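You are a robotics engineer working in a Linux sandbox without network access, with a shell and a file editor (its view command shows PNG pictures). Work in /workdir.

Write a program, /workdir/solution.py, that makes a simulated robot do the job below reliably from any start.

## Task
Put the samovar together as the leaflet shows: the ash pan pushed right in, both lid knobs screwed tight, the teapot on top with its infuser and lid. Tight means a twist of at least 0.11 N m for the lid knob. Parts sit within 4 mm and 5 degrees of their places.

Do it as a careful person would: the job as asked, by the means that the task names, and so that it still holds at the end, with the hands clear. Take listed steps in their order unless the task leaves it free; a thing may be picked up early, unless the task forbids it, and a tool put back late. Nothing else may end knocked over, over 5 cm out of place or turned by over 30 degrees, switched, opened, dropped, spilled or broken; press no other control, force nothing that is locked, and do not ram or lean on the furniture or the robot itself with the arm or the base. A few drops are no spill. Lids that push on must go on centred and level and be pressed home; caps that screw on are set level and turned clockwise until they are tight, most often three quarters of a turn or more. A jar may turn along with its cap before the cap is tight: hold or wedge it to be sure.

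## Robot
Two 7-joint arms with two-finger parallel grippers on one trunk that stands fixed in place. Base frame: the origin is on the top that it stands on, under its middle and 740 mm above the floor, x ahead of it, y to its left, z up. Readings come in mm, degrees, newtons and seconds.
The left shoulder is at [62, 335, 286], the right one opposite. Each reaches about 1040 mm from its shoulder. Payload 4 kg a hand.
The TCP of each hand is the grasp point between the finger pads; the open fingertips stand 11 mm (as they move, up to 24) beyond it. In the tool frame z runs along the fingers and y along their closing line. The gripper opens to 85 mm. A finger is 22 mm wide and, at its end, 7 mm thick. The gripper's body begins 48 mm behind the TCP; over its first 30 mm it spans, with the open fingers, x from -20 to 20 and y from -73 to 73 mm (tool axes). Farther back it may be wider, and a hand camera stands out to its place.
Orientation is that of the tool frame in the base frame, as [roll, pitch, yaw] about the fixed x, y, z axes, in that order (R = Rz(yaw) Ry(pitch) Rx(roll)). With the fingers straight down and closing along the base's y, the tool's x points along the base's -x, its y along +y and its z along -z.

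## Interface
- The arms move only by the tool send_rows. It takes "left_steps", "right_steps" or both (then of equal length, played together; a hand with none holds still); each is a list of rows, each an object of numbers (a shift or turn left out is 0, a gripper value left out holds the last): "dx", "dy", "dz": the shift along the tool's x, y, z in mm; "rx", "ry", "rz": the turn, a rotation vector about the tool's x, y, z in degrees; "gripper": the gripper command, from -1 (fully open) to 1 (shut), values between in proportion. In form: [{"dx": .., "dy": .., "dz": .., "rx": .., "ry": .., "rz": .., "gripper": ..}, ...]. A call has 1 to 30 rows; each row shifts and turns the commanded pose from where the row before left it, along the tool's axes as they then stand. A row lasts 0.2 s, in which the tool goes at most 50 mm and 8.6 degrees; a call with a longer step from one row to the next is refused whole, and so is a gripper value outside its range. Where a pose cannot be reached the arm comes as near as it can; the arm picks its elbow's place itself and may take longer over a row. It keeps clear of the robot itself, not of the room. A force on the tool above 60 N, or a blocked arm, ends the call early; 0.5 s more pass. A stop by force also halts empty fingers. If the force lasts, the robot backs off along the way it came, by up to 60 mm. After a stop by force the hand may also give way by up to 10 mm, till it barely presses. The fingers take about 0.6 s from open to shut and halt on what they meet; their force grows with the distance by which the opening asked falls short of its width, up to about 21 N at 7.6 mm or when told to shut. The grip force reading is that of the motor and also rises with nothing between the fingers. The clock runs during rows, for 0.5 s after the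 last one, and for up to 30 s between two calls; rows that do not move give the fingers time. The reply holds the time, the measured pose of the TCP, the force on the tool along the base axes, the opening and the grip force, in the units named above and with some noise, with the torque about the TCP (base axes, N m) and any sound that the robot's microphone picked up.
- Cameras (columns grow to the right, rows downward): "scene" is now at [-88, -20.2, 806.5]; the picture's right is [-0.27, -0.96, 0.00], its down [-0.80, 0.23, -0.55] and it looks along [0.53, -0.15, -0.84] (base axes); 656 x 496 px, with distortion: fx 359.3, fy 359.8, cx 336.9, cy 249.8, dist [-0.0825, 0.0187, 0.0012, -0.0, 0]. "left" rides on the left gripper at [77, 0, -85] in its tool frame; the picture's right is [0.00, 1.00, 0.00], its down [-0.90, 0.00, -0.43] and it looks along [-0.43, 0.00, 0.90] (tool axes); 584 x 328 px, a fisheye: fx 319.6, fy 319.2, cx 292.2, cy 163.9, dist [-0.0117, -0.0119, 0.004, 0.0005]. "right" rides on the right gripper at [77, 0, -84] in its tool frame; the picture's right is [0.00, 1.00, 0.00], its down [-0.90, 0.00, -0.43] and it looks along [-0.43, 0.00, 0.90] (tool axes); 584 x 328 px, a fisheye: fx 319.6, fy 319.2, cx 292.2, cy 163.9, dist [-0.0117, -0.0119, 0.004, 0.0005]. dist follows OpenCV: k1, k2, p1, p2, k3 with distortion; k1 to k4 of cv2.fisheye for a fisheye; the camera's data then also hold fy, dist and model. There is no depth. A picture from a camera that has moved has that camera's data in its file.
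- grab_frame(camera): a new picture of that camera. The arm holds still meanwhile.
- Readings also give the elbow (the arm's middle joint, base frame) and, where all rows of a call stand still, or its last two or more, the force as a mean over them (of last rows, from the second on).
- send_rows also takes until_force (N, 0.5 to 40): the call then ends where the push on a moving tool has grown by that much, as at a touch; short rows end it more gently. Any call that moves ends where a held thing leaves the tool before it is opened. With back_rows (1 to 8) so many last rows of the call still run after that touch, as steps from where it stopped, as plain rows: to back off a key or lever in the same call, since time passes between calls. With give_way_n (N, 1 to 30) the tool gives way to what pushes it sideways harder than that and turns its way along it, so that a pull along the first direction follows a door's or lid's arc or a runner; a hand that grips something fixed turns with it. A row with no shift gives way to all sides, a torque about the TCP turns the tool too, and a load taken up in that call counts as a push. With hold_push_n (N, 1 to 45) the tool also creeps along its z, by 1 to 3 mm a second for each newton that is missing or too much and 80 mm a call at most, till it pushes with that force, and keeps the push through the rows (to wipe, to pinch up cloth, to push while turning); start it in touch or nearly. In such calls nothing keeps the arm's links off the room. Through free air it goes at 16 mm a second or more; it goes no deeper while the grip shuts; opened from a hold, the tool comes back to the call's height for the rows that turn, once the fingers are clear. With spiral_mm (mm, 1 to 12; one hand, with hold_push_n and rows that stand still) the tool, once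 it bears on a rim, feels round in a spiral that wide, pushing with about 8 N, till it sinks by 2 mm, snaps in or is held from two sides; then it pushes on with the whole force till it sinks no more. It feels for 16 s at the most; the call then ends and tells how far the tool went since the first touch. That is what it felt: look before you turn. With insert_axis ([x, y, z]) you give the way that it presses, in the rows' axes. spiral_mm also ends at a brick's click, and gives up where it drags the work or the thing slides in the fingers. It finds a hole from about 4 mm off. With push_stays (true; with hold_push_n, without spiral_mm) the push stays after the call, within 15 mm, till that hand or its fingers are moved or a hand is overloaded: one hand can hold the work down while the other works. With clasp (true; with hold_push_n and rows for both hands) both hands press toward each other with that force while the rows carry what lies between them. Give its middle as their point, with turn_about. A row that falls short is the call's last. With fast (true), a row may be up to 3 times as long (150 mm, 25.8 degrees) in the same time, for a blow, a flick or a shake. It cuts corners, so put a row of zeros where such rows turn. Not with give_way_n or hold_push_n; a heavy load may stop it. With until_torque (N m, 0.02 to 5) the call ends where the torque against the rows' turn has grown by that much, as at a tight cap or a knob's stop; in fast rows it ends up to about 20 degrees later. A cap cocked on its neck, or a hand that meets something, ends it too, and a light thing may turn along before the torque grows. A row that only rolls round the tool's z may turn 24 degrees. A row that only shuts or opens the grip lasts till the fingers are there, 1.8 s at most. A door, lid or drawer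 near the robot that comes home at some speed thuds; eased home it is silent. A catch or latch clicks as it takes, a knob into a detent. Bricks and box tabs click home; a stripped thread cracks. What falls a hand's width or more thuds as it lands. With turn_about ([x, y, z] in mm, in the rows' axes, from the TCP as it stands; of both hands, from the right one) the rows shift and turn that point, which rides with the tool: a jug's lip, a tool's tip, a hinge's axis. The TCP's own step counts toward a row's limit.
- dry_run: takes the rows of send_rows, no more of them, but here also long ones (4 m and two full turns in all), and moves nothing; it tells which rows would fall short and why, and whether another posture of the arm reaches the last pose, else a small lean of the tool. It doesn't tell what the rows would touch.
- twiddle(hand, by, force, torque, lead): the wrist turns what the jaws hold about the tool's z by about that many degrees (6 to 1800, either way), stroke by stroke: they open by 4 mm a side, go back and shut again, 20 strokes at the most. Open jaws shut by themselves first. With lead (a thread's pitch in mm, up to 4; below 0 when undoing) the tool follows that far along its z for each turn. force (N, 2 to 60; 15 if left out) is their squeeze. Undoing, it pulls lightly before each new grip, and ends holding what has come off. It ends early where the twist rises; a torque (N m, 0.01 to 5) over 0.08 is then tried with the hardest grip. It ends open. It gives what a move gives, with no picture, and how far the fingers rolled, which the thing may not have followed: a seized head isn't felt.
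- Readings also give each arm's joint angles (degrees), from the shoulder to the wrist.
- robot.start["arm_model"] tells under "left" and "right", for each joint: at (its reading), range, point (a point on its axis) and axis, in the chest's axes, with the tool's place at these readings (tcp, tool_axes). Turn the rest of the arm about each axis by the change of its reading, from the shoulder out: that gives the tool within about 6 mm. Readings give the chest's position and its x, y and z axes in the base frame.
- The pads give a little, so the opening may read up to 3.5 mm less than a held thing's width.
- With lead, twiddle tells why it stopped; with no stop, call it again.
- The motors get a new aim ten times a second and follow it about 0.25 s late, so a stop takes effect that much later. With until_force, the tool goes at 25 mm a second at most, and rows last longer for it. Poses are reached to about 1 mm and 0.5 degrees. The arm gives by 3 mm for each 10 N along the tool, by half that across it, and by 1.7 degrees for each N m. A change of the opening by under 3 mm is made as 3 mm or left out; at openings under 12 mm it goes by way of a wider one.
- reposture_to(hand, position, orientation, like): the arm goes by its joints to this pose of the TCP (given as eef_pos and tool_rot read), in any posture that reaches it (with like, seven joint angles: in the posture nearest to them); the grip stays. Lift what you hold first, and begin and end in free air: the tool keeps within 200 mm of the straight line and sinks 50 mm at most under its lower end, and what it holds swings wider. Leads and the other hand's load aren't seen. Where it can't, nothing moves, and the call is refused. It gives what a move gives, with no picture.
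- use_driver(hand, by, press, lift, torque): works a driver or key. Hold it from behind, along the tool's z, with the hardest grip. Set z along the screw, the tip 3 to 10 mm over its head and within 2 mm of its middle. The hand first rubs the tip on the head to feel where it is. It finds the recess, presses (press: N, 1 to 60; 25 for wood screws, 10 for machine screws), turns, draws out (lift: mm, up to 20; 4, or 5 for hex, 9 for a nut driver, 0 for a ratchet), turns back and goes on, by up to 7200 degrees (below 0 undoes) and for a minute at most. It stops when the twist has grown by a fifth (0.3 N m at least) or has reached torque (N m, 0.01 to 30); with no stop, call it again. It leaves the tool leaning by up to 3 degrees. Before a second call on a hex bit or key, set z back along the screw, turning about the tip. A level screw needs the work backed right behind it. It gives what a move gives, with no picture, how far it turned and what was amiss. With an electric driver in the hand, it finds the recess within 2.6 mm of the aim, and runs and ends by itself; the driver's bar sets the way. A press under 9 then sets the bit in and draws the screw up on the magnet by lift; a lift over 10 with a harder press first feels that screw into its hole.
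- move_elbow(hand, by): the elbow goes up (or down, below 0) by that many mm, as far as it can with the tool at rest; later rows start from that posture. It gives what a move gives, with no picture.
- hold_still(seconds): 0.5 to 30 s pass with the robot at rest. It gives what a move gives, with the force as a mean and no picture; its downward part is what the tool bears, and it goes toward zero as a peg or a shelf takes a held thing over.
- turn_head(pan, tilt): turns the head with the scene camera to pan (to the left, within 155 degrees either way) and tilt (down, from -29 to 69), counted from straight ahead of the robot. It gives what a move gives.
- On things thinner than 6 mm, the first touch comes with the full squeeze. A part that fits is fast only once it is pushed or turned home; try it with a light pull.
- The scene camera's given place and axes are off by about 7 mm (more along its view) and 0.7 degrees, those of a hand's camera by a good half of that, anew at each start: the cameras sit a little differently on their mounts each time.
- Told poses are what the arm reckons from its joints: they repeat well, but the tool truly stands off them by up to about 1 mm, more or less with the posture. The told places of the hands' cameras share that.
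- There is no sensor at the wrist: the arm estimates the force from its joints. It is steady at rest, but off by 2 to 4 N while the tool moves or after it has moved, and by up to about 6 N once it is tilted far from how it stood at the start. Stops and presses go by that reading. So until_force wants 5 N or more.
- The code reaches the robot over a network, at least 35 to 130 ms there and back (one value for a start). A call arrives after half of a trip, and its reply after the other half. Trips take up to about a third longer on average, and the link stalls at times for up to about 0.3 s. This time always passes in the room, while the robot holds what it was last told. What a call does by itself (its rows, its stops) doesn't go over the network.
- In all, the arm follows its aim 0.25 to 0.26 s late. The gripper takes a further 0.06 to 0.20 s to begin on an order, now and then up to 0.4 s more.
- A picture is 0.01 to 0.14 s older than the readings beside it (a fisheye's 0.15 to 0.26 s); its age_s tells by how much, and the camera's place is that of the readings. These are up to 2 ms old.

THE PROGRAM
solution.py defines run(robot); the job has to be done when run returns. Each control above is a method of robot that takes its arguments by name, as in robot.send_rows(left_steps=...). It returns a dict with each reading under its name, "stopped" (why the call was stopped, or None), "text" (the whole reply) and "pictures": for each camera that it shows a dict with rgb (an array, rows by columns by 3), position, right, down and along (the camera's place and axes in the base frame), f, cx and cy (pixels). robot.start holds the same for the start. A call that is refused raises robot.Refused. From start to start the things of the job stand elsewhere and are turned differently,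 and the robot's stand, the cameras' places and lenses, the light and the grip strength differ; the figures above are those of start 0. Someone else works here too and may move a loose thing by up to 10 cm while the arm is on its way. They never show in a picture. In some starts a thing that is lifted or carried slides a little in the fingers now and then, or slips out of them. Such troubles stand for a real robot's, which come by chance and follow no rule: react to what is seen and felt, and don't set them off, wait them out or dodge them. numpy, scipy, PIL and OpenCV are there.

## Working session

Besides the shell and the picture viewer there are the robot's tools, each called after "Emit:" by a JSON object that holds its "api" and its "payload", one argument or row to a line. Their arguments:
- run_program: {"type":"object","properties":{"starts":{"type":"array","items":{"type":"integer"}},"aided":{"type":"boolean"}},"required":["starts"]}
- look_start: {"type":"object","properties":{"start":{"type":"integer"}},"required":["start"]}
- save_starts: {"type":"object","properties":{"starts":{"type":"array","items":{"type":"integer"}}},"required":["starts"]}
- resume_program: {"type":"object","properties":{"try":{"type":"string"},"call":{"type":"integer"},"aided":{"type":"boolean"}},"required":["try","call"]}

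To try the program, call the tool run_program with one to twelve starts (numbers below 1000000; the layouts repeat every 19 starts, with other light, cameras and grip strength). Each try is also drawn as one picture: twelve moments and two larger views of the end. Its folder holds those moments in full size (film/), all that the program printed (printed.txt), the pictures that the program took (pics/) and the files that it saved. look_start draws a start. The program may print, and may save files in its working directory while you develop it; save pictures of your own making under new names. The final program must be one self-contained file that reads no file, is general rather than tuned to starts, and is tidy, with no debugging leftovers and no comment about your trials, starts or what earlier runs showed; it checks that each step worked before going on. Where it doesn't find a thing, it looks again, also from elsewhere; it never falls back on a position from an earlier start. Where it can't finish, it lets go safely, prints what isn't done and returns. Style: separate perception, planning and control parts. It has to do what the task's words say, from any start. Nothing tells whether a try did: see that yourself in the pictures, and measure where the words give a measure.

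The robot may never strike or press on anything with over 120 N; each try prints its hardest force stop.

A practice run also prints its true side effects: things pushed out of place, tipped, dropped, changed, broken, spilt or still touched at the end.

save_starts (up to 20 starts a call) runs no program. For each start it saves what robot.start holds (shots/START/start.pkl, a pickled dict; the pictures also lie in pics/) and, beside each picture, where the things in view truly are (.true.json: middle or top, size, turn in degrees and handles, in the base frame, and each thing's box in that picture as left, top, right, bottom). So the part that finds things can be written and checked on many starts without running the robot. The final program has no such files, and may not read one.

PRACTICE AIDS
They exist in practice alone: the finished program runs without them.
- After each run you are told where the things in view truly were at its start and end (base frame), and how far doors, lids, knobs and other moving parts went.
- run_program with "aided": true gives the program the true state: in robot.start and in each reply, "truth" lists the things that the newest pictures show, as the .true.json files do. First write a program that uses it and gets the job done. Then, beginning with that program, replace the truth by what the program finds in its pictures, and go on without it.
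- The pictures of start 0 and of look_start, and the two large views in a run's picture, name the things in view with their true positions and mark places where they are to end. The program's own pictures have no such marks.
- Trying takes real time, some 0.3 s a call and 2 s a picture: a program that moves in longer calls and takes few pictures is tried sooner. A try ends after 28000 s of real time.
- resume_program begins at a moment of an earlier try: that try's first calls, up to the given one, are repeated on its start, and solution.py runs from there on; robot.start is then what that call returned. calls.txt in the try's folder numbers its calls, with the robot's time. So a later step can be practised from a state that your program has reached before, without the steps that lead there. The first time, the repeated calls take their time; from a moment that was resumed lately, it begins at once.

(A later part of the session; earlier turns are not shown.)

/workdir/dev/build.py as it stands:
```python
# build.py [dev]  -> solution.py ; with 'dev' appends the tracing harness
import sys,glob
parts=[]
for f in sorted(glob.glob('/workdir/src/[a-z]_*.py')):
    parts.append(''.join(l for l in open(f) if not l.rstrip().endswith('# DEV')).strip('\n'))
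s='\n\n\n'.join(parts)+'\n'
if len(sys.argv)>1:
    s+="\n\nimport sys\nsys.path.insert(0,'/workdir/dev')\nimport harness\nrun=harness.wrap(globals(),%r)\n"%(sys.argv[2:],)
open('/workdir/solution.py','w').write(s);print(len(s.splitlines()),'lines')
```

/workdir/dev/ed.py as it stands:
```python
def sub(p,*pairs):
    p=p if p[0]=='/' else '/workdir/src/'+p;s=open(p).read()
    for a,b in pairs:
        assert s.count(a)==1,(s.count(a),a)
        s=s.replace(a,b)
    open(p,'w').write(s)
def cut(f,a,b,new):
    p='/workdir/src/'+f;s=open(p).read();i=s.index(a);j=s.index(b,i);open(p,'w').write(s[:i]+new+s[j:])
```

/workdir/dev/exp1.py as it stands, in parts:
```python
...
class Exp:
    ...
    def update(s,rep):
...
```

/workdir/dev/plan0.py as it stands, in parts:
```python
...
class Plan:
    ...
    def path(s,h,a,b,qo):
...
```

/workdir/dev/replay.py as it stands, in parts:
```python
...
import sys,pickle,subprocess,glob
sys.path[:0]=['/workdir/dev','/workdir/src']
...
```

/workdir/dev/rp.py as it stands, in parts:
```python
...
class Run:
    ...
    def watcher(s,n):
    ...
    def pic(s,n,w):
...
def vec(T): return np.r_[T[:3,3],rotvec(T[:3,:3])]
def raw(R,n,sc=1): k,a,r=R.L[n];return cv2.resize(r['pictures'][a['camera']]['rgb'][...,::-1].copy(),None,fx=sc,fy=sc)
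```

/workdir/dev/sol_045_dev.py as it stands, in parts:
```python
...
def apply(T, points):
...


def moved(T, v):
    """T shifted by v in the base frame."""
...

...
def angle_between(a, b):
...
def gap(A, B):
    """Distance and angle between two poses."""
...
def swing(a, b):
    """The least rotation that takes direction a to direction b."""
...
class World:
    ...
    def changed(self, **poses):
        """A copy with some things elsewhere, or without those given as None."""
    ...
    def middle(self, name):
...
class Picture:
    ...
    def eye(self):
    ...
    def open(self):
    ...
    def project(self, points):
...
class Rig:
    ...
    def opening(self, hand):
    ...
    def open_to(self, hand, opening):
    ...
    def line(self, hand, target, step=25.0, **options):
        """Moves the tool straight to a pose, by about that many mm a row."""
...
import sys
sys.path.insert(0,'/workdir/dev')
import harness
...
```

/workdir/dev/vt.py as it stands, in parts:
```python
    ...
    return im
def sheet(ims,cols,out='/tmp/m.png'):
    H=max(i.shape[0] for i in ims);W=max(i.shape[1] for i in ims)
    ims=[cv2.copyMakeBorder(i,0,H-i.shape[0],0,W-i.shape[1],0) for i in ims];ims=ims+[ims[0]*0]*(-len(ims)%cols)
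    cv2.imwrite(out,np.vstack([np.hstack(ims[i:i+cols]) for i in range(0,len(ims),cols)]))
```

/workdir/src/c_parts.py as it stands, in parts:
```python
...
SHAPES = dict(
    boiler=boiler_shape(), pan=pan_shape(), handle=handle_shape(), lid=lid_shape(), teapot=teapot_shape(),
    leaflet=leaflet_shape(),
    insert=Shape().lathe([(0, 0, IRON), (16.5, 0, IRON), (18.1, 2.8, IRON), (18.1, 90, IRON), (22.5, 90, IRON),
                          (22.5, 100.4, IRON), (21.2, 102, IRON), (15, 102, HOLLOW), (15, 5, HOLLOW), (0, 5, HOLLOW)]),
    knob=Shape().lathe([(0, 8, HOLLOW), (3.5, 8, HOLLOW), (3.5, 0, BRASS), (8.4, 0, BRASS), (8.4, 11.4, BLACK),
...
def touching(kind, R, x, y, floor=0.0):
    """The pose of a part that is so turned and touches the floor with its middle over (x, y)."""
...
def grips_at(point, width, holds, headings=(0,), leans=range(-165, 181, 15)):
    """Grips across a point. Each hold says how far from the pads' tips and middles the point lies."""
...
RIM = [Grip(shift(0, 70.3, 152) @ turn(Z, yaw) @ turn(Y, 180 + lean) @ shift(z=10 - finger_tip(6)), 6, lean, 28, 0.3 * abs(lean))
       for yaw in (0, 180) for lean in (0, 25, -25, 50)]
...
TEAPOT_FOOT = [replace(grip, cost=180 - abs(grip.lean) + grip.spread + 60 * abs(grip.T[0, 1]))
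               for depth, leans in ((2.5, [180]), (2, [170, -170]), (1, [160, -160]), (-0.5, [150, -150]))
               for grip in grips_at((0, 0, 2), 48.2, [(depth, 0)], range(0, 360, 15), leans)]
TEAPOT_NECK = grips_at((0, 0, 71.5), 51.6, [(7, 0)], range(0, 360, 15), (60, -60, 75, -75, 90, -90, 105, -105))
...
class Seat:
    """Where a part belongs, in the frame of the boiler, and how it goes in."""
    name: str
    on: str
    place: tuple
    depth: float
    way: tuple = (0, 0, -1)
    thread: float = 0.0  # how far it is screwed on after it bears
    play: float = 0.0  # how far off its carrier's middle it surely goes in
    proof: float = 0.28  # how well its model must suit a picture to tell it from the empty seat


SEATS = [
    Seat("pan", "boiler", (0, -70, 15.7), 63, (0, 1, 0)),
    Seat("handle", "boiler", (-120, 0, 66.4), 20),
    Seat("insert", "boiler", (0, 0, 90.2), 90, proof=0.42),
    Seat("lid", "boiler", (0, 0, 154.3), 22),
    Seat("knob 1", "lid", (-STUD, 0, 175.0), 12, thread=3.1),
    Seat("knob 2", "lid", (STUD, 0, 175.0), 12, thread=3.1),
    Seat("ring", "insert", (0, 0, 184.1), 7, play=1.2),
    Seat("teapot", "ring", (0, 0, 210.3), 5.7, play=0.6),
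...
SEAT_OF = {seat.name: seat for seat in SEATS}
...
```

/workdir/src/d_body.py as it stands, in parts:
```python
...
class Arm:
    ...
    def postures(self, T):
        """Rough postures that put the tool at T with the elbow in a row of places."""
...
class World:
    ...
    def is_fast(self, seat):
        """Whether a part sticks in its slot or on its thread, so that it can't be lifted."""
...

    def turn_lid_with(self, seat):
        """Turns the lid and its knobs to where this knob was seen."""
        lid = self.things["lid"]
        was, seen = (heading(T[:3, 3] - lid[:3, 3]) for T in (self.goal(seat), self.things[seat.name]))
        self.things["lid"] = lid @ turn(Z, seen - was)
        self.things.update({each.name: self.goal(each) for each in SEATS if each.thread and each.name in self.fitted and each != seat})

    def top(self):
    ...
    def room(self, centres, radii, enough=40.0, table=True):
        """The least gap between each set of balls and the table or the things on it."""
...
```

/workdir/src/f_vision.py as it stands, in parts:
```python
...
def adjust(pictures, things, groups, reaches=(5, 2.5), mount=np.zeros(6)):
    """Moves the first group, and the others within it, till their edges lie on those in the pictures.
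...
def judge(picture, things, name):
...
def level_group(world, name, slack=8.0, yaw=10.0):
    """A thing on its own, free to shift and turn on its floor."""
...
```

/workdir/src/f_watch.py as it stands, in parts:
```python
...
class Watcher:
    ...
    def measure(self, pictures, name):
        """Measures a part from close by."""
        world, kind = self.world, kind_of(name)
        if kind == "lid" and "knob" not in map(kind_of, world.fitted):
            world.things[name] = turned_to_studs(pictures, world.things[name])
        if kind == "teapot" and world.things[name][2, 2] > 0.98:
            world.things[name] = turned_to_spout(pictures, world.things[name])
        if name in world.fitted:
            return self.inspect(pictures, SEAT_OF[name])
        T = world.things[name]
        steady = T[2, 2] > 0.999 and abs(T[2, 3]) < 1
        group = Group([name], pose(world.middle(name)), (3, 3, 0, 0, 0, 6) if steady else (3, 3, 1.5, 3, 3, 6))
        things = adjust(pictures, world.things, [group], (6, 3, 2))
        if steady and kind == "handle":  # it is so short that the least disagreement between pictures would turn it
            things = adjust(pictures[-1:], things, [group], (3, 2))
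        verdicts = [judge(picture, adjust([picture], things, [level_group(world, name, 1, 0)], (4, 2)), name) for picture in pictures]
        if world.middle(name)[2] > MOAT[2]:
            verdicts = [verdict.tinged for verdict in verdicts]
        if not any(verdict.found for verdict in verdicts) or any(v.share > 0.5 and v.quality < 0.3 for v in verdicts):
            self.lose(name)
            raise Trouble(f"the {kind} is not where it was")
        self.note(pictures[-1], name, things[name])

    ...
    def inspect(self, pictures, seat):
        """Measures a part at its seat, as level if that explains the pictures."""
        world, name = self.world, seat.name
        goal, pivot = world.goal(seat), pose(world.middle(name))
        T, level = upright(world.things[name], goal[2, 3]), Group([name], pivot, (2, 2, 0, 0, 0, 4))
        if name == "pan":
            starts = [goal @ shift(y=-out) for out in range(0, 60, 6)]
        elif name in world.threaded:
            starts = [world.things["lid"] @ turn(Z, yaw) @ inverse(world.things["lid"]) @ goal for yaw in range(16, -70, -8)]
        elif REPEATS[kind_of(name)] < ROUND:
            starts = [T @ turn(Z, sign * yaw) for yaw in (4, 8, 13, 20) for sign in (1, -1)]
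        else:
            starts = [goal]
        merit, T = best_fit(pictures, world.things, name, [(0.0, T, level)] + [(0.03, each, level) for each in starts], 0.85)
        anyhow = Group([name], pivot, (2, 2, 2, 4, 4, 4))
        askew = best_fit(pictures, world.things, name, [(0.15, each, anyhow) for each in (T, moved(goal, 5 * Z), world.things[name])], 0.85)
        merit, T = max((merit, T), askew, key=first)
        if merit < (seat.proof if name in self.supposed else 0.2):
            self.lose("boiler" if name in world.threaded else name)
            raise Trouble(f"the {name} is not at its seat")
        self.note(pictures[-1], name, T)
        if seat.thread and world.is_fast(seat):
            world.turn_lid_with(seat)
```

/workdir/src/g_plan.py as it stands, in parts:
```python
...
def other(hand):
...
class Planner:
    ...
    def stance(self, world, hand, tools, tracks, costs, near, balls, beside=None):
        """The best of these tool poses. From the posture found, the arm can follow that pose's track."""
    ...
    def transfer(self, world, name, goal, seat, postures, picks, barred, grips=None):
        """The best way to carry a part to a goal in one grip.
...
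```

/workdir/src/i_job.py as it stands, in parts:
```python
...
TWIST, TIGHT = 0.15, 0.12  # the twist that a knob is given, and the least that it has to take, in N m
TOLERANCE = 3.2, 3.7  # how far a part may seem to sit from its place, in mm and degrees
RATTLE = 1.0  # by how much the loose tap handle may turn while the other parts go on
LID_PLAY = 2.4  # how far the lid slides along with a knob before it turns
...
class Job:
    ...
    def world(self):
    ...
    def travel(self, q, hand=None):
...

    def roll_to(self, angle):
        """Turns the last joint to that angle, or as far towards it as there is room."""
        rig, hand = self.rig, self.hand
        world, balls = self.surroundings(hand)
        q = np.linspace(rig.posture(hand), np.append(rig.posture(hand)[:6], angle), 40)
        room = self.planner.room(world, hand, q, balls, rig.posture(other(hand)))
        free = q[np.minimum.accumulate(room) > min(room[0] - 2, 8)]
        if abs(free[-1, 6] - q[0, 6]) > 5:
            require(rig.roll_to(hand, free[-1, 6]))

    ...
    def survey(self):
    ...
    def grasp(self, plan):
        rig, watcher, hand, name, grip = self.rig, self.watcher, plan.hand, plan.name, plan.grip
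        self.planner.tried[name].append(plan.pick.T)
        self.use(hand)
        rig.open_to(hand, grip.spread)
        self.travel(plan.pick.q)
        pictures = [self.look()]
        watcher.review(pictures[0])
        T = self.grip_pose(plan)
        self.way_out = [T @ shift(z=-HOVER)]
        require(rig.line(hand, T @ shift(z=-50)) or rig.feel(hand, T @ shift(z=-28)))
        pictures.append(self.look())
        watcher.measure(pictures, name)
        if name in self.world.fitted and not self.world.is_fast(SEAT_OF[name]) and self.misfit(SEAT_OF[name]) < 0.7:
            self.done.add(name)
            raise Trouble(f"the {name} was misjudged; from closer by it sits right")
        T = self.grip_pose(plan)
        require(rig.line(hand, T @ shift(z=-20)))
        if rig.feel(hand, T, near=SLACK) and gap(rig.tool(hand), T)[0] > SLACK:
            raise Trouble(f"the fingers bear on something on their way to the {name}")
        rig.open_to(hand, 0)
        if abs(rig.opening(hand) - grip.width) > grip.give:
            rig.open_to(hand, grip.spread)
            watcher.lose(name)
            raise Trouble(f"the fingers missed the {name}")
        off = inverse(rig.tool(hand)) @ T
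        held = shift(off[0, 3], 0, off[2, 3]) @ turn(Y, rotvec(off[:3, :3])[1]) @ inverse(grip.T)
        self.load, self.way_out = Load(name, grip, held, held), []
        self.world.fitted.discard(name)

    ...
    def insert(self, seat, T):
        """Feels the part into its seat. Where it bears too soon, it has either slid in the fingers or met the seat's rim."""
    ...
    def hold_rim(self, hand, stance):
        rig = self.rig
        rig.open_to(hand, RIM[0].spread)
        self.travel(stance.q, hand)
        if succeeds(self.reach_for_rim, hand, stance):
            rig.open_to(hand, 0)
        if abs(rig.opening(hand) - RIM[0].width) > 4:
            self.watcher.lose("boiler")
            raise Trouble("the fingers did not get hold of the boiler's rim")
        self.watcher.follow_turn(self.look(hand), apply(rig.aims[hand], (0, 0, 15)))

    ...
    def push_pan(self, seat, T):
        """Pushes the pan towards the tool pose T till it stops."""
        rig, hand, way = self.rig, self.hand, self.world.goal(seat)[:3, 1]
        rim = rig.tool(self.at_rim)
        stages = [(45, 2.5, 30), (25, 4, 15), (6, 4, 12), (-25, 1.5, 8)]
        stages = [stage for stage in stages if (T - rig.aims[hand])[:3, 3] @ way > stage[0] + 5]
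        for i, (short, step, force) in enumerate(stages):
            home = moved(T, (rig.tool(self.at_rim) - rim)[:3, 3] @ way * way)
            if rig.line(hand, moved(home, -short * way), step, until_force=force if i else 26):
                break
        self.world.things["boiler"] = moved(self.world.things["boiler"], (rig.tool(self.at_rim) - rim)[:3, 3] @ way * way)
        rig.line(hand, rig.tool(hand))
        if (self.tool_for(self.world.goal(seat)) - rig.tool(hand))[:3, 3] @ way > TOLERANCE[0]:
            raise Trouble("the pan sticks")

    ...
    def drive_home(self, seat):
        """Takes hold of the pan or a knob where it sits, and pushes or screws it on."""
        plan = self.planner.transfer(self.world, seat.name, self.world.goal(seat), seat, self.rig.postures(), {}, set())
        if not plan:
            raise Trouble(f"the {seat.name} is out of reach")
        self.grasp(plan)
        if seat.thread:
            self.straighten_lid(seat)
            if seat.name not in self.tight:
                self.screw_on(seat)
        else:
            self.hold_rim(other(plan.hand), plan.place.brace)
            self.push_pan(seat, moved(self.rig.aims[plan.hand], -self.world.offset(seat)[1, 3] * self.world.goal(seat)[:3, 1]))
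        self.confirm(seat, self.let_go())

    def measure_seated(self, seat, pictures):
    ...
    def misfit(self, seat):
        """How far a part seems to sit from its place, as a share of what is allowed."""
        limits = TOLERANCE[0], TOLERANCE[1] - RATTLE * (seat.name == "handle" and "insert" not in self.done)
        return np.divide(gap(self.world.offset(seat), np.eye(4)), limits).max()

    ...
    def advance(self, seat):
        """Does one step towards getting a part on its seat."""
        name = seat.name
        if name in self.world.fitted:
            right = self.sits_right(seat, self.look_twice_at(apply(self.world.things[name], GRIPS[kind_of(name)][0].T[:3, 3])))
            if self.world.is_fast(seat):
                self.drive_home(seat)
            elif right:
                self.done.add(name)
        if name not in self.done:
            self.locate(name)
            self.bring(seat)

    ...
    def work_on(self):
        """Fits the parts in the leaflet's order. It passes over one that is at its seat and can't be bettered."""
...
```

```bash
cd /workdir; cat > dev/_a.py <<'E'
import re,glob,numpy as np
for kind in ('ring','teapot','lid','insert','handle','infuser','potlid','pan'):
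    v=[]
    for f in glob.glob('/workdir/runs/0[45]*/trace.txt'):
        m=re.findall(r'inspect %s None off \[(.*?)\]'%kind,open(f).read())
        if m: v.append([float(x) for x in m[0].split()])
    v=np.array(v);d=np.linalg.norm(v[:,:3],axis=1);a=np.linalg.norm(v[:,3:],axis=1)
    print(kind,len(v),'d',np.percentile(d,[50,75,90,95,98]).round(1),'a',np.percentile(a,[50,75,90,95,98]).round(1), 'askew',(np.abs(v[:,3:5]).max(1)>0.05).sum())
E
dev/py dev/_a.py; grep -c "misjudged" runs/05[0-5]*/trace.txt | grep -v ":0"; W=200 dev/log 055_start2039 360 400 | grep -v "send \|repo " | head -30
```

```text
ring 49 d [0.7 0.9 1.6 1.7 2.2] a [0. 0. 0. 0. 0.] askew 0
teapot 43 d [0.8 1.2 1.6 1.7 2.1] a [0.3 0.5 0.8 1.2 1.7] askew 0
lid 50 d [0.7 1.  1.3 1.4 1.5] a [0.3 0.5 0.8 1.  1.1] askew 0
insert 50 d [0.6 1.1 1.6 1.7 1.8] a [0. 0. 0. 0. 0.] askew 0
handle 43 d [0.6 0.9 1.1 1.4 1.6] a [0.2 0.4 0.8 1.3 2.2] askew 0
infuser 40 d [0.7 1.  1.2 1.5 1.6] a [0. 0. 0. 0. 0.] askew 0
potlid 40 d [0.7 1.  1.4 1.8 2. ] a [0. 0. 0. 0. 0.] askew 0
pan 47 d [1.5 1.8 2.3 2.7 2.9] a [0.3 0.6 1.  1.3 1.5] askew 0
runs/054_start2034/trace.txt:1
runs/055_start2039/trace.txt:1
[360 t778] samovar moved [-0.26 1.07 0.32] 0.21/0.72/0.92 <boiler [1. 0.7 -0.] yaw 0.3 tilt 0.0/0> <lid est-true [0.8 1.4 0.] yaw 1.0 tilt 0.0/0>
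[360 t778] inspect handle None off [3.55 1.77 -0.51 3.45 -7.27 1.14] 0.98/0.68/0.96 0.97/0.60/0.94 <handle [1. 0.3 -0.9] yaw 1.2 tilt 8.0/0>
[361 t778] review scene changed [] missing ['knob 2']
[361 t778] LOOK AT [395. -25. 12.]
[364 t784] review right changed [] missing ['knob 2']
[364 t784] LOOK AT [430. 150. 12.]
[366 t788] review right changed [] missing ['knob 2']
[366 t788] TAKE handle right seat lean 0 w 29.3 cost 33 [84. 34. -0. 81. 9. 64. 64.] [77. 37. -0. 82. 0. 61. 73.]
[370 t797] review right changed ['teapot 7'] missing ['knob 2']
[373 t802] inspect handle None off [-0.74 -0.17 0. -0. 0. 0.26] 0.93/0.49/0.93 0.90/0.53/0.94 <handle [-0.4 0.6 -0.2] yaw 0.5 tilt 0.0/0>
[373 t802] Trouble: the handle was misjudged; from closer by it sits right
[374 t804] STATE lid
[374 t804] LOOK AT [268.91 129.19 184.96]
[379 t814] samovar moved [0.27 -1.07 -0.58] 0.04/0.82/0.81 <boiler [0.9 -0. -0.] yaw -0.3 tilt 0.0/0> 
[379 t814] inspect lid None off [1.65 0.47 0. -0. 0. 1.35] 0.88/0.81/0.95 0.94/0.81/0.94 <lid [0.9 0.4 0.] yaw 0.0 tilt 0.0/0>
[379 t814] STATE knob 2
[380 t814] review scene changed [] missing ['knob 2']
[380 t814] LOOK AT [220. -305. 12.]
[382 t820] review right changed [] missing ['knob 2']
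[382 t820] LOOK AT [-60. -130. 12.]
[385 t827] review right changed [] missing ['knob 2']
[385 t827] LOOK AT [-25. 185. 12.]
[389 t837] review right changed [] missing ['knob 2']
[389 t837] LOOK AT [605. 360. 12.]
[394 t856] review left changed [] missing ['knob 2']
[394 t856] LOOK AT [80. 395. 12.]
[397 t863] review left changed [] missing ['knob 2']
[397 t863] LOOK AT [395. 535. 12.]
[397 t863] LOOK AT [45. -340. 12.]
```

```bash
cd /workdir; cat > /tmp/e.py <<'E'
import sys;sys.path.insert(0,'/workdir/dev')
from ed import *
sub('c_parts.py',
("""               for depth, leans in ((2.5, [180]), (2, [170, -170]), (1, [160, -160]), (-0.5, [150, -150]))
               for grip in grips_at((0, 0, 2), 48.2, [(depth, 0)], range(0, 360, 15), leans)]""",
"""               for hold, leans in (((2.5, 0), [180]), ((1.7, 6), [170, -170]), ((1, 6.5), [160, -160]), ((0.5, 7), [150, -150]))
               for grip in grips_at((0, 0, 2), 48.2, [hold], range(0, 360, 15), leans)]"""),
("""    proof: float = 0.28  # how well its model must suit a picture to tell it from the empty seat
""","""    proof: float = 0.28  # how well its model must suit a picture to tell it from the empty seat
    leeway: tuple = (3.2, 3.7)  # how far it may seem to sit from its place, in mm and degrees; less if others go by it
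"""),
("""(0, 0, 154.3), 22),""","""(0, 0, 154.3), 22, leeway=(2.5, 2.8)),"""),
("""7, play=1.2),""","""7, play=1.2, leeway=(1.7, 3.7)),"""))
sub('d_body.py',
("""    def turn_lid_with(self, seat):""",
"""    def is_down(self, seat):
        \"\"\"Whether a part rests on its seat so nearly right that it can be slid into place.\"\"\"
        offset = self.offset(seat)
        return offset[2, 2] > 0.9995 and abs(offset[2, 3]) < 1 and np.less(gap(offset, np.eye(4)), (6, 15)).all()

    def turn_lid_with(self, seat):"""))
sub('f_watch.py',
("""steady = T[2, 2] > 0.999 and abs(T[2, 3]) < 1""","""steady = abs(T[2, 2]) > 0.999 and abs(apply(T, SHAPES[kind].hull)[:, 2].min()) < 1"""))
sub('i_job.py',
("""TOLERANCE = 3.2, 3.7  # how far a part may seem to sit from its place, in mm and degrees
""",""),
("""@ way > TOLERANCE[0]:""","""@ way > seat.leeway[0]:"""),
("""limits = TOLERANCE[0], TOLERANCE[1] - RATTLE""","""limits = seat.leeway[0], seat.leeway[1] - RATTLE"""),
("""    def roll_to(self, angle):""",
"""    def travel_open(self, q, hand, opening):
        \"\"\"Gets to a posture with the fingers that far open. They don't widen before, as there may be no room.\"\"\"
        widens = opening > self.rig.opening(hand)
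        if not widens:
            self.rig.open_to(hand, opening)
        self.travel(q, hand)
        if widens:
            self.rig.open_to(hand, opening)

    def roll_to(self, angle):"""),
("""        rig.open_to(hand, grip.spread)
        self.travel(plan.pick.q)
""","""        self.travel_open(plan.pick.q, hand, grip.spread)
"""),
("""        rig.open_to(hand, RIM[0].spread)
        self.travel(stance.q, hand)
""","""        self.travel_open(stance.q, hand, RIM[0].spread)
"""),
("""        \"\"\"Takes hold of the pan or a knob where it sits, and pushes or screws it on.\"\"\"
        plan = self.planner.transfer(self.world, seat.name, self.world.goal(seat), seat, self.rig.postures(), {}, set())
""","""        \"\"\"Takes hold of a part where it sits, and screws, pushes or slides it into place.\"\"\"
        goal, offset = self.world.goal(seat), self.world.offset(seat)
        plan = self.planner.transfer(self.world, seat.name, goal, seat, self.rig.postures(), {}, set())
"""),
("""        else:
            self.hold_rim(other(plan.hand), plan.place.brace)
            self.push_pan(seat, moved(self.rig.aims[plan.hand], -self.world.offset(seat)[1, 3] * self.world.goal(seat)[:3, 1]))
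""","""        elif seat.name == "pan":
            self.hold_rim(other(plan.hand), plan.place.brace)
            self.push_pan(seat, moved(self.rig.aims[plan.hand], -self.world.offset(seat)[1, 3] * self.world.goal(seat)[:3, 1]))
        else:
            self.rig.line(plan.hand, goal @ inverse(goal @ offset) @ self.rig.aims[plan.hand], 1, until_force=8)
"""),
("""            if self.world.is_fast(seat):
                self.drive_home(seat)""","""            if self.world.is_fast(seat) or (self.world.is_down(seat) and not right):
                self.drive_home(seat)"""))
E
python3 /tmp/e.py; grep -rn "TOLERANCE" src dev/*.py | grep -v sol_ | head; cat dev/once.py; cat dev/harness.py | sed -n 1,200p | grep -n "def \|class " ; ls runs/055_start2038/state38* runs/055_start2044/state37*
```

```text
def _as(j):
    j.survey();j.work_on()
Job.assemble=_as
PATIENCE=6
5:class Rec:
6:    def __init__(s,robot,record):
8:    def put(s,x):
10:    def __getattr__(s,k):
11:        def f(**a):
19:def wrap(G,opts,record=True):
22:    def P(*a): print('[%d t%.0f c%.0f]'%(S['rec'].n,S['job'].rig.reading['time_s'],time.process_time()-S['c0']),*a,flush=True,file=out)
23:    def both(t):
27:    def after(cls,name,fn):
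29:        def w(self,*a,**k):
35:    def before(cls,name,fn):
37:        def w(self,*a,**k):
40:    def vec(T): return np.r_[T[:3,3],g.rotvec(T[:3,:3])]
41:    def tr(name,T=None):
51:    def mv(rig,r,hand,aim,control,args):
62:    def rv0(w,p,*a): S['old']=dict(w.world.things)
63:    def rv(w,r,p,*a):
67:    def qs(w,ps,n): return ' '.join('%.2f/%.2f/%.2f'%(v.share,v.edges,v.colours) for v in (g.judge(p,w.world.things,n) for p in ps))
69:    def ins(w,r,ps,seat):
73:    def fs0(w,*a,**k): S['b']=w.world.things['boiler']
76:    def inf(w,r,p,n,tool,held):
86:    def dump(j,seat):
89:    def restore(path):
90:        def survey(j):
96:    def case(kind):
97:        def f(w,ps,*a):
102:    def run(robot):
runs/055_start2038/state383.pkl
runs/055_start2038/state388.pkl
runs/055_start2044/state378.pkl
```

```bash
cd /workdir; cat > /tmp/e.py <<'E'
import sys;sys.path.insert(0,'/workdir/dev')
from ed import *
sub('f_watch.py',
("""            world.turn_lid_with(seat)
""","""            world.turn_lid_with(seat)
        if seat.thread or name == "lid":
            world.things.update({knob: world.goal(SEAT_OF[knob]) for knob in world.threaded - {name}})
"""))
sub('d_body.py',
("""Turns the lid and its knobs to where""","""Turns the lid to where"""),
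("""        self.things.update({each.name: self.goal(each) for each in SEATS if each.thread and each.name in self.fitted and each != seat})
""",""))
E
python3 /tmp/e.py; cat > dev/once12.py <<'E'
def _as(j):
    j.survey();j.work_on()
Job.assemble=_as
PATIENCE=12
E
python3 dev/build.py dev "restore('/workdir/runs/055_start2038/state388.pkl')" /workdir/dev/once12.py
```

```text
3011 lines
```

Emit:
{"api": "resume_program", "payload": {
  "try": "055_start2038",
  "call": 388,
  "aided": true
}}

```text
start 2038: the program ran to its end; ended at 1097 s after 164 calls; force stops 1, the hardest at 60 N; side effects: none; picture: runs/056_start2038/film.png
truly, at the start (base frame, mm): samovar boiler middle [369.0, 15.0, 90.0], turned -73.0 degrees; ash pan middle [427.0, -182.0, 14.0], turned -46.0 degrees; tap handle middle [444.0, -320.0, 24.0], turned 16.0 degrees; charcoal insert middle [233.0, -137.0, 51.0], turned -169.0 degrees; boiler lid middle [49.0, -173.0, 16.0], turned 10.0 degrees; teapot ring middle [596.0, -266.0, 16.0], turned 149.0 degrees; enamel teapot middle [837.0, -145.0, 36.0], turned -44.0 degrees; tea infuser middle [699.0, -94.0, 26.0], turned 2.0 degrees; teapot lid middle [700.0, -279.0, 16.0], turned -56.0 degrees; lid knob middle [224.0, -368.0, 11.0], turned 173.0 degrees; lid knob middle [282.0, -374.0, 11.0], turned -150.0 degrees; samovar leaflet middle [601.0, 294.0, 133.0], turned 1.0 degrees; small parts block middle [213.0, -309.0, 15.0], turned 4.0 degrees
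truly, at the end (base frame, mm): samovar boiler middle [382.0, 51.0, 90.0], turned -73.0 degrees; ash pan middle [336.0, -7.0, 29.0], turned -73.0 degrees; tap handle middle [361.0, 124.0, 90.0], turned 107.0 degrees; charcoal insert middle [395.0, 10.0, 141.0], turned -137.0 degrees; boiler lid middle [395.0, 11.0, 170.0], turned 106.0 degrees; teapot ring middle [394.0, 10.0, 200.0], turned -165.0 degrees; enamel teapot middle [395.0, 10.0, 246.0], turned -74.0 degrees; tea infuser middle [395.0, 9.0, 268.0], turned 19.0 degrees; teapot lid middle [395.0, 9.0, 303.0], turned -10.0 degrees; lid knob middle [380.0, 64.0, 192.0], turned -94.0 degrees; lid knob middle [410.0, -41.0, 192.0], turned -20.0 degrees; samovar leaflet middle [601.0, 294.0, 133.0], turned 1.0 degrees
11 the fingers missed the teapot
17 there is no way to bring the teapot to its seat
29 the fingers missed the teapot
35 there is no way to bring the teapot to its seat
59 the teapot is not where it was
65 there is no way to bring the teapot to its seat
164 The samovar is assembled.
164 END real 308 s
```

```bash
cd /workdir; W=200 dev/log 056_start2038 0 95; cat > dev/_a.py <<'E'
from rp import *
R=Run('056_start2038');h='right'
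for n in range(1,60):
    k,a,r=R.L[n]
    if k=='send_rows' and a.get('right_steps',[{}])[0].get('gripper')==1:
        p=R.L[n-1][2]
        print(n,p[h+'_eef_pos'],p[h+'_tool_rot'],p['stopped'],'->',r[h+'_eef_pos'],r[h+'_opening'],r[h+'_contact_force'])
for n in range(1,160):
    k,a,r=R.L[n]
    if k!='grab_frame' and r['stopped'] and 'changed' not in r['stopped']: print(n,r['stopped'])
E
dev/py dev/_a.py
```

```text
[0 t839] STATE teapot
[1 t839] TAKE teapot right table [521. -241.] lean -170 w 48.2 cost 90 [1. 53. -0. 50. -3. 65. 15.] [-16. 48. 0. 87. -44. 79. -137.]
[6 t849] send right at [772.6 -299.4 119.5] err [0.3 -0.3 -0.1] F [-1.5 -0.2 -2.] op 62.8 
[7 t849] measure teapot [776.1 -298. 36.5] 1.00/0.71/0.79 1.00/0.68/0.75 
[9 t851] send right at [779.6 -294.7 90.4] err [0.2 0.5 0.1] F [0.3 1.4 -2.3] op 62.8 
[11 t854] Trouble: the fingers missed the teapot
[12 t856] STATE teapot
[13 t856] review scene changed ['teapot 21'] missing []
[13 t856] LOOK AT [787.7 -315.33 35.65]
[17 t865] Trouble: there is no way to bring the teapot to its seat
[17 t865] STATE teapot
[18 t865] TAKE teapot right table [521. -241.] lean -170 w 48.2 cost 92 [1. 54. -0. 48. -0. 66. 3.] [-16. 48. 0. 87. -44. 79. -137.]
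[24 t887] send right at [782.8 -314.3 119.9] err [0.2 -0.3 -0.3] F [-0.2 0.6 -0.6] op 62.0 
[25 t887] measure teapot [786.7 -314.3 36.9] 1.00/0.70/0.78 1.00/0.69/0.79 <teapot [0.7 -0.3 0.9] yaw -0.2 tilt 177.7/180>
[27 t889] send right at [790.4 -311.8 90.1] err [-0.2 0.1 -0.5] F [-0.1 0. -2.] op 62.0 
[29 t892] Trouble: the fingers missed the teapot
[30 t894] STATE teapot
[31 t894] review scene changed ['teapot 16'] missing []
[31 t894] LOOK AT [793.53 -328.74 35.65]
[35 t903] Trouble: there is no way to bring the teapot to its seat
[35 t903] STATE teapot
[36 t903] TAKE teapot right table [521. -241.] lean -170 w 48.2 cost 92 [1. 55. -0. 46. 1. 67. -5.] [-16. 48. 0. 87. -44. 79. -137.]
[42 t923] send right at [787.6 -327.5 119.6] err [-0.5 0. -0.7] F [-0.7 -0.5 -1.2] op 62.0 
[43 t923] measure teapot [791.9 -327.6 36.] 1.00/0.64/0.80 1.00/0.66/0.79 
[45 t926] send right at [796.2 -326.8 89.5] err [0.3 -0.5 -0.3] F [-1.4 -0.1 -1.5] op 62.0 
[52 t940] in fingers teapot [0.06 -0.43 -0.35 0.06 0. -0.33] 0.85/0.66/0.94 op 46.0 <teapot [1.1 1.1 0.6] yaw -0.0 tilt 130.2/131>
[54 t944] send right at [521.1 -242.4 79.] err [0.1 -0.3 7.] F [-0.2 -0.7 -1.6] op 46.0 STOP
[59 t947] Trouble: the teapot is not where it was
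[59 t947] STATE teapot
[60 t947] review scene changed ['teapot 23'] missing []
[60 t947] LOOK AT [525.35 -223.06 39.47]
[65 t959] Trouble: there is no way to bring the teapot to its seat
[65 t959] STATE teapot
[66 t959] TAKE teapot right table [527. -211.] lean 60 w 51.6 cost 47 [41. 67. 11. 48. 17. 100. 60.] [-4. 43. 0. 82. -30. 75. 120.]
[72 t978] send right at [531.2 -157.7 62.6] err [0.5 -0. -0.3] F [-0.6 0.4 -1.] op 66.0 
[73 t978] measure teapot [525.5 -220. 39.2] 1.00/0.79/0.97 0.92/0.78/0.95 <teapot [1.5 2. 1.2] yaw -0.3 tilt 99.9/100>
[75 t980] send right at [525.7 -176.5 42.7] err [0.3 -0.5 -0.3] F [-2.2 0.6 -1.1] op 66.0 
[80 t988] in fingers teapot [-0.39 -0.01 0.62 0.04 -0. -0.07] 0.65/0.76/0.89 op 50.4 <teapot [1.2 0.5 1.7] yaw -0.5 tilt 28.3/28>
[82 t992] send right at [527.9 -211.1 86.6] err [0.6 -0.1 6.9] F [-0.2 1.5 -1.4] op 50.4 STOP
[87 t995] measure teapot [527.2 -239.9 35.7] 0.89/0.78/0.96 0.97/0.83/0.97 <teapot [1.2 0.1 -0.3] yaw -0.1 tilt 0.0/0>
[87 t995] STATE teapot
[88 t995] TAKE teapot right seat lean 0 w 51.6 cost 11 [11. 31. 0. 94. -0. 55. -8.] [45. 23. 0. 74. -0. 83. 61.]
[94 t1007] send right at [526.5 -239.5 109.8] err [0.2 0.2 -0.2] F [-0.7 0.1 0.1] op 65.6 
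[95 t1007] measure teapot [527.5 -239.6 35.7] 1.00/0.84/0.98 1.00/0.76/0.97 <teapot [1.5 0.4 -0.3] yaw -0.0 tilt 0.0/0>
10 [779.6, -294.7, 90.4] [177.9, -9.8, 14.5] None -> [781.0, -293.7, 97.9] 0.0 [0.1, 0.3, -4.0]
28 [790.4, -311.8, 90.1] [177.7, -9.6, 4.2] None -> [791.9, -308.9, 97.9] 0.0 [-1.9, -2.0, 1.4]
46 [796.2, -326.8, 89.5] [178.4, -9.8, -3.1] None -> [796.3, -326.3, 91.0] 46.0 [-1.6, 0.5, -0.7]
10 stopped in row 1 (right hand): the held thing left the tool; the commanded pose is now the measured one
28 stopped in row 1 (right hand): the force on the tool passed its limit at 60 N (the readings are from after the stop); the commanded pose is now the measured one
```

```bash
cd /workdir; grep -n "def level_group" -A10 src/f_vision.py; grep -n "^def discover" -A62 src/f_vision.py; grep -n "^def upright" -A6 src/a_base.py
```

```text
379:def level_group(world, name, slack=8.0, yaw=10.0):
380-    """A thing on its own, free to shift and turn on its floor."""
381-    return Group([name], pose(world.middle(name)), (slack, slack, 0, 0, 0, yaw))
382-
383-
384-def resting_poses(evidence, world, name, spot, rests):
385-    """Yields the poses that fit best for a thing that rests near a spot in one of these ways."""
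386-    kind, picture = kind_of(name), evidence.picture
387-    for rest, floor in itertools.product(rests, world.floors_about(spot, 20)):
388-        score, T = evidence.best_near(kind, rest, picture.on_level(picture.project(spot), floor))
389-        about = pose(apply(T, PAN_BODY if kind == "pan" else SHAPES[kind].centre * Z))
417:def discover(picture, world, names, fallen=(), guesses=()):
418-    """Looks all over the table for these things, and returns the poses of those that it finds. A guess is a kind and a pose."""
419-    evidence, found, world = Evidence(picture, world), {}, world.changed()
420-
421-    def appraise(name, poses, handicap=0.0):
422-        for T in poses:
423-            verdict = judge(picture, {**world.things, name: T}, name)
424-            verdict.edges -= handicap + 0.04 * (picture.camera == "scene" and T[2, 2] < -0.9)
425-            if verdict.found and world.has_place(name, T):
426-                yield verdict.quality, T
427-
428-    def candidates(name):
429-        kind = kind_of(name)
430-        offers = list(appraise(name, (T for each, T in guesses if each == kind), 0.02))
431-        spots = evidence.seeds(kind, world)[:SEEDS.get(kind, 3)]
432-        for spot in spots:
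433-            offers += appraise(name, resting_poses(evidence, world, name, spot, RESTS[kind][:None if kind in (*fallen, "knob") else 1]))
434-        for spot in spots[:2] if kind in fallen and kind in GRIPS and picture.camera != "scene" else ():
435-            if all(quality < 0.72 for quality, _ in offers):
436-                offers += appraise(name, leaning_poses(evidence, world, name, spot), 0.08)
437-        return [(evidence.slide(kind, T, 0.0, 0)[0] * quality ** 2, name, T) for quality, T in offers]
438-
439-    for batch in (["boiler"], ["lid", "block", "teapot"], ["ring", "potlid", "pan", "insert"], ["infuser", "knob", "handle"]):
440-        for _ in range(2):
441-            wanted = {kind_of(name): name for name in reversed(names) if kind_of(name) in batch and name not in found}
442-            offers = sorted((offer for name in wanted.values() for offer in candidates(name)), key=first, reverse=True)
443-            for _, name, T in offers:
444-                if name not in found and world.has_place(name, T):
445-                    found[name] = world.things[name] = T
446-                    evidence.explain(name, T)
447-            if not offers:
448-                break
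449-    return found
450-
451-
452-def find_leaflet(pictures, world):
453-    """Where the leaflet's rows of drawings match best: how many of the twelve do, and its pose."""
454-    panels = np.array([(x, y, 0) for y in (220, 131, 40) for x in (-147, -49, 49, 147)])
455-    hues = np.array([1, 1, 1, 1, 1, 1, 1, 1, -1, -1, 1, 1])
456-    marks = apply(LEAFLET_FACE, panels[:, None] + [(-8, -8, 0), (8, -8, 0), (0, 8, 0), (-44, 0, 0), (44, 0, 0)])
457-    layers = []
458-    for picture in pictures:
459-        shown = picture.open & ~np.any([picture.outline_of(SHAPES[kind_of(name)], T, 2) for name, T in in_sight(world.things)
460-                                        if name != "leaflet"], 0)
461-        layers.append(np.dstack([picture.tints[..., 0], suits(picture.tints, CREAM), shown]).astype(np.float32))
462-
463-    def match(spots, R):
464-        scores = []
465-        for picture, layer in zip(pictures, layers):
466-            red, paper, shown = np.moveaxis(sample(layer, picture.project(spots[:, None, None] + marks @ R.T)), -1, 0)
467-            ink = np.clip(hues * (red[..., :3].mean(-1) - red[..., 3:].mean(-1)) / (0.09 + 0.04 * hues), 0, 1)
468-            facing = (picture.eye - spots - R @ LEAFLET_FACE[:3, 3]) @ R @ LEAFLET_FACE[:3, 2] > 30
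469-            scores.append((1.5 * ink * paper[..., 3:].min(-1) - 0.5) * shown.min(-1) * facing[:, None])
470-        total = np.sum(scores, (0, 2))
471-        return total.max(), np.max(scores, 0)[total.argmax()].sum(), pose(spots[total.argmax()], R)
472-
473-    T, half = world.table
474-    back = np.mgrid[100 - half[0]:half[0] - 100:16, 0:half[1] - 60:16, 0:1].reshape(3, -1).T
475-    best = max((match(apply(T, back * side), T[:3, :3] @ rotation(Z, 90 - 90 * side + yaw))
476-                for side in (1, -1) for yaw in range(-42, 43, 6)), key=first)[2]
477-    near = np.mgrid[-20:21:4, -20:21:4, 0:1].reshape(3, -1).T + best[:3, 3]
478-    return max((match(near, best[:3, :3] @ rotation(Z, yaw)) for yaw in range(-6, 7)), key=first)[1:]
108:def upright(T, z):
109-    """T set straight and brought to that height."""
110-    return pose([*T[:2, 3], z], swing(T[:3, 2], Z) @ T[:3, :3])
```

```bash
cd /workdir; cat dev/vt.py | head -50; cat > dev/_a.py <<'E'
from rp import *
R=Run('056_start2038')
ims=[]
for n in (23,25,15,17):
    w=R.watcher(17);p=R.pic(n,w)
    T=w.world.things['teapot'];print(vec(T),angle_between(T[:3,2],Z))
    T=touching('teapot',swing(T[:3,2],-Z)@T[:3,:3],*w.world.middle('teapot')[:2])
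    th=adjust([p],{**w.world.things,'teapot':T},[level_group(w.world,'teapot')],(6,3,2))
    print(judge(p,th,'teapot'),w.world.changed(**th).middle('teapot'))
    c=p.project(w.world.middle('teapot'))
    im=raw(R,n,5);o=im.copy()
    for r,z in ((24.1,0),(24.1,5.4),(32.5,5.4),(36.8,14),(41,22.7),(41,32.3)):
        a=np.radians(np.arange(0,360,8));P=p.project(apply(th['teapot'],np.c_[r*np.cos(a),r*np.sin(a),a*0+z]))
        for u in P: cv2.circle(o,tuple(((u+.5)*5).astype(int)),1,(0,0,255),-1)
    x,y=(c*5).astype(int);y=np.clip(y,420,1640-420)
    ims.append(o[y-420:y+420,x-450:x+450])
cv2.imwrite('/tmp/m.png',np.vstack([np.hstack(ims[:2]),np.hstack(ims[2:])]))
E
dev/py dev/_a.py
```

```text
# vision test helpers
from tw import *
from f_vision import *
import warnings;warnings.simplefilter('ignore')
np.set_printoptions(suppress=True,linewidth=200,precision=2)
tabs=pickle.load(open('/workdir/dev/tables.pkl','rb'))
def start(s): return pickle.load(open(f'/workdir/shots/{s}/start.pkl','rb'))
def masked(cam,data,A,q,op,tool=None,mount=np.eye(4)):
    p=Picture(cam,data,mount)
    for h in HANDS:
        b=A[h].balls(q[h],op[h])
        if h==cam:
            p.hide_balls(b[:14]);p.range[p.outline_of(fingers_shape(op[h]),tool if tool is not None else A[h].tool_pose(q[h]),5)]=0
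        else: p.hide_balls(b)
    return p
def start_pic(s,cam):
    st=start(s);A=arms_of(st)
    return masked(cam,st['pictures'][cam],A,{h:np.array(st[h+'_joint angles']) for h in HANDS},{h:85. for h in HANDS})
def overlay(p,things,names=None,sc=2,col=(0,255,0)):
    im=cv2.resize((255*p.rgb[...,::-1]**.8).astype(np.uint8),None,fx=sc,fy=sc,interpolation=cv2.INTER_CUBIC)
    im[cv2.resize(p.open.astype(np.uint8),None,fx=sc,fy=sc,interpolation=0)==0,0]=120
    for n in names or things:
        if n in('mast','wall','head'): continue
        e=Edges(p,things,n)
        for u,w in zip((e.pixels+.5)*sc-.5,e.worth): cv2.circle(im,(int(u[0]*16),int(u[1]*16)),10,col if w>.2 else (255,0,255),-1,cv2.LINE_AA,4)
    return im
def crop(p,things,n,S=300,txt=''):
    sh=SHAPES[kind_of(n)];T=things[n];e=Edges(p,things,n)
    P=p.project(apply(T,sh.hull));c=(P.max(0)+P.min(0))/2;h=(P.max(0)-P.min(0)).max()*.6+4;sc=S/2/h
    M=np.array([[sc,0,S/2-sc*c[0]],[0,sc,S/2-sc*c[1]]])
    im=cv2.warpAffine((255*p.rgb[...,::-1]**.7).astype(np.uint8),M,(S,S),flags=cv2.INTER_CUBIC)
    for u,w in zip(e.pixels@M[:,:2].T+M[:,2],e.worth): cv2.circle(im,(int(u[0]*16),int(u[1]*16)),13,(0,255,0) if w>.2 else (255,0,255),-1,cv2.LINE_AA,4)
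    for i,t in enumerate(txt.split('\n')): cv2.putText(im,t,(3,13+14*i),0,.45,(0,0,0),3);cv2.putText(im,t,(3,13+14*i),0,.45,(0,255,255),1)
    return im
def sheet(ims,cols,out='/tmp/m.png'):
    H=max(i.shape[0] for i in ims);W=max(i.shape[1] for i in ims)
    ims=[cv2.copyMakeBorder(i,0,H-i.shape[0],0,W-i.shape[1],0) for i in ims];ims=ims+[ims[0]*0]*(-len(ims)%cols)
    cv2.imwrite(out,np.vstack([np.hstack(ims[i:i+cols]) for i in range(0,len(ims),cols)]))Traceback (most recent call last):
  File "/workdir/dev/_a.py", line 5, in <module>
    w=R.watcher(17);p=R.pic(n,w)
                      ~~~~~^^^^^
  File "/workdir/dev/rp.py", line 19, in pic
    k,a,r=s.L[n];return w.picture(a['camera'],r['pictures'][a['camera']],s.at(n).bodies())
                                  ~^^^^^^^^^^
KeyError: 'camera'
```

View /tmp/m.png

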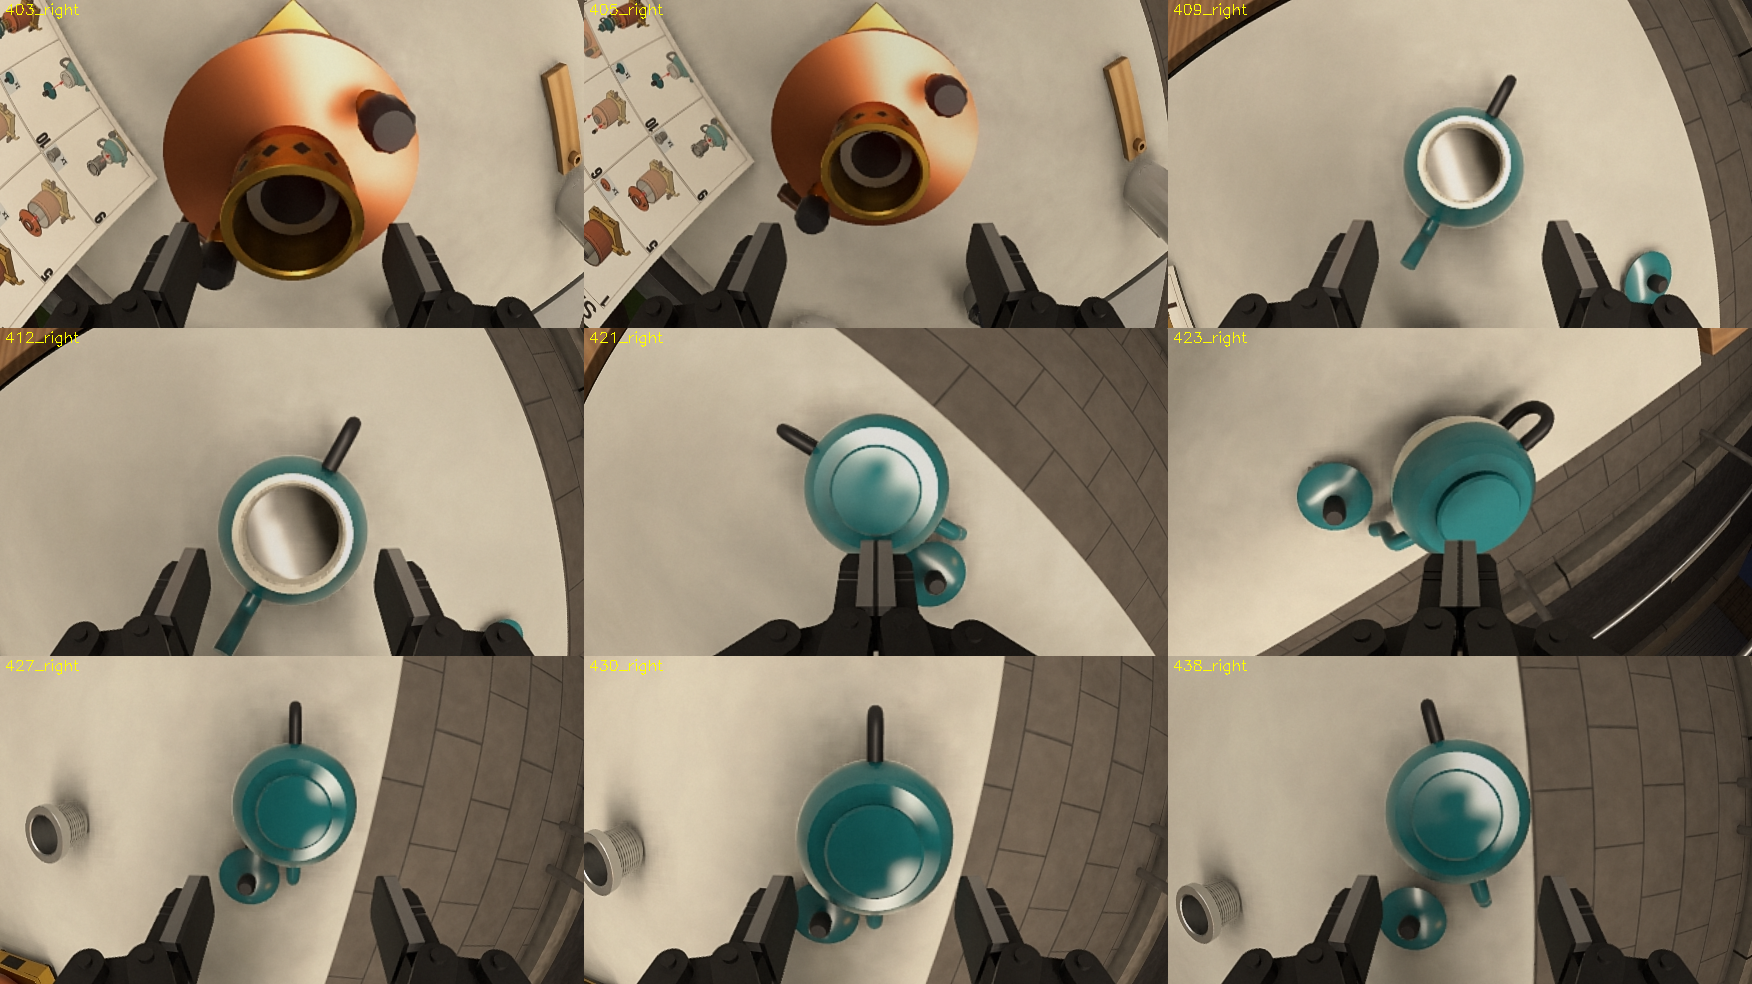

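```bash
cd /workdir; sed -i 's/for n in (23,25,15,17):/for n in [n for n in R.frames("right") if 13<n<26][:4]:/' dev/_a.py; dev/py dev/_a.py
```

```text
[ 784.55 -312.33   74.59  179.74    6.53    3.  ] 178.08560251195414
Verdict(share=1.0, edges=np.float64(0.5951886148229159), colours=np.float32(0.8748743), area=np.float64(17136.793071653497)) [ 786.39 -313.75   35.65]
[ 784.55 -312.33   74.59  179.74    6.53    3.  ] 178.08560251195414
Verdict(share=1.0, edges=np.float64(0.5835933155732792), colours=np.float32(0.942276), area=np.float64(17123.22837562433)) [ 785.55 -312.93   35.65]
[ 784.55 -312.33   74.59  179.74    6.53    3.  ] 178.08560251195414
Verdict(share=1.0, edges=np.float64(0.6600718823829985), colours=np.float32(0.7778765), area=np.float64(12272.198350064707)) [ 786.47 -313.92   35.65]
[ 784.55 -312.33   74.59  179.74    6.53    3.  ] 178.08560251195414
Verdict(share=1.0, edges=np.float64(0.6665508309413393), colours=np.float32(0.78287786), area=np.float64(18304.344229707563)) [ 786.55 -314.     35.65]
```

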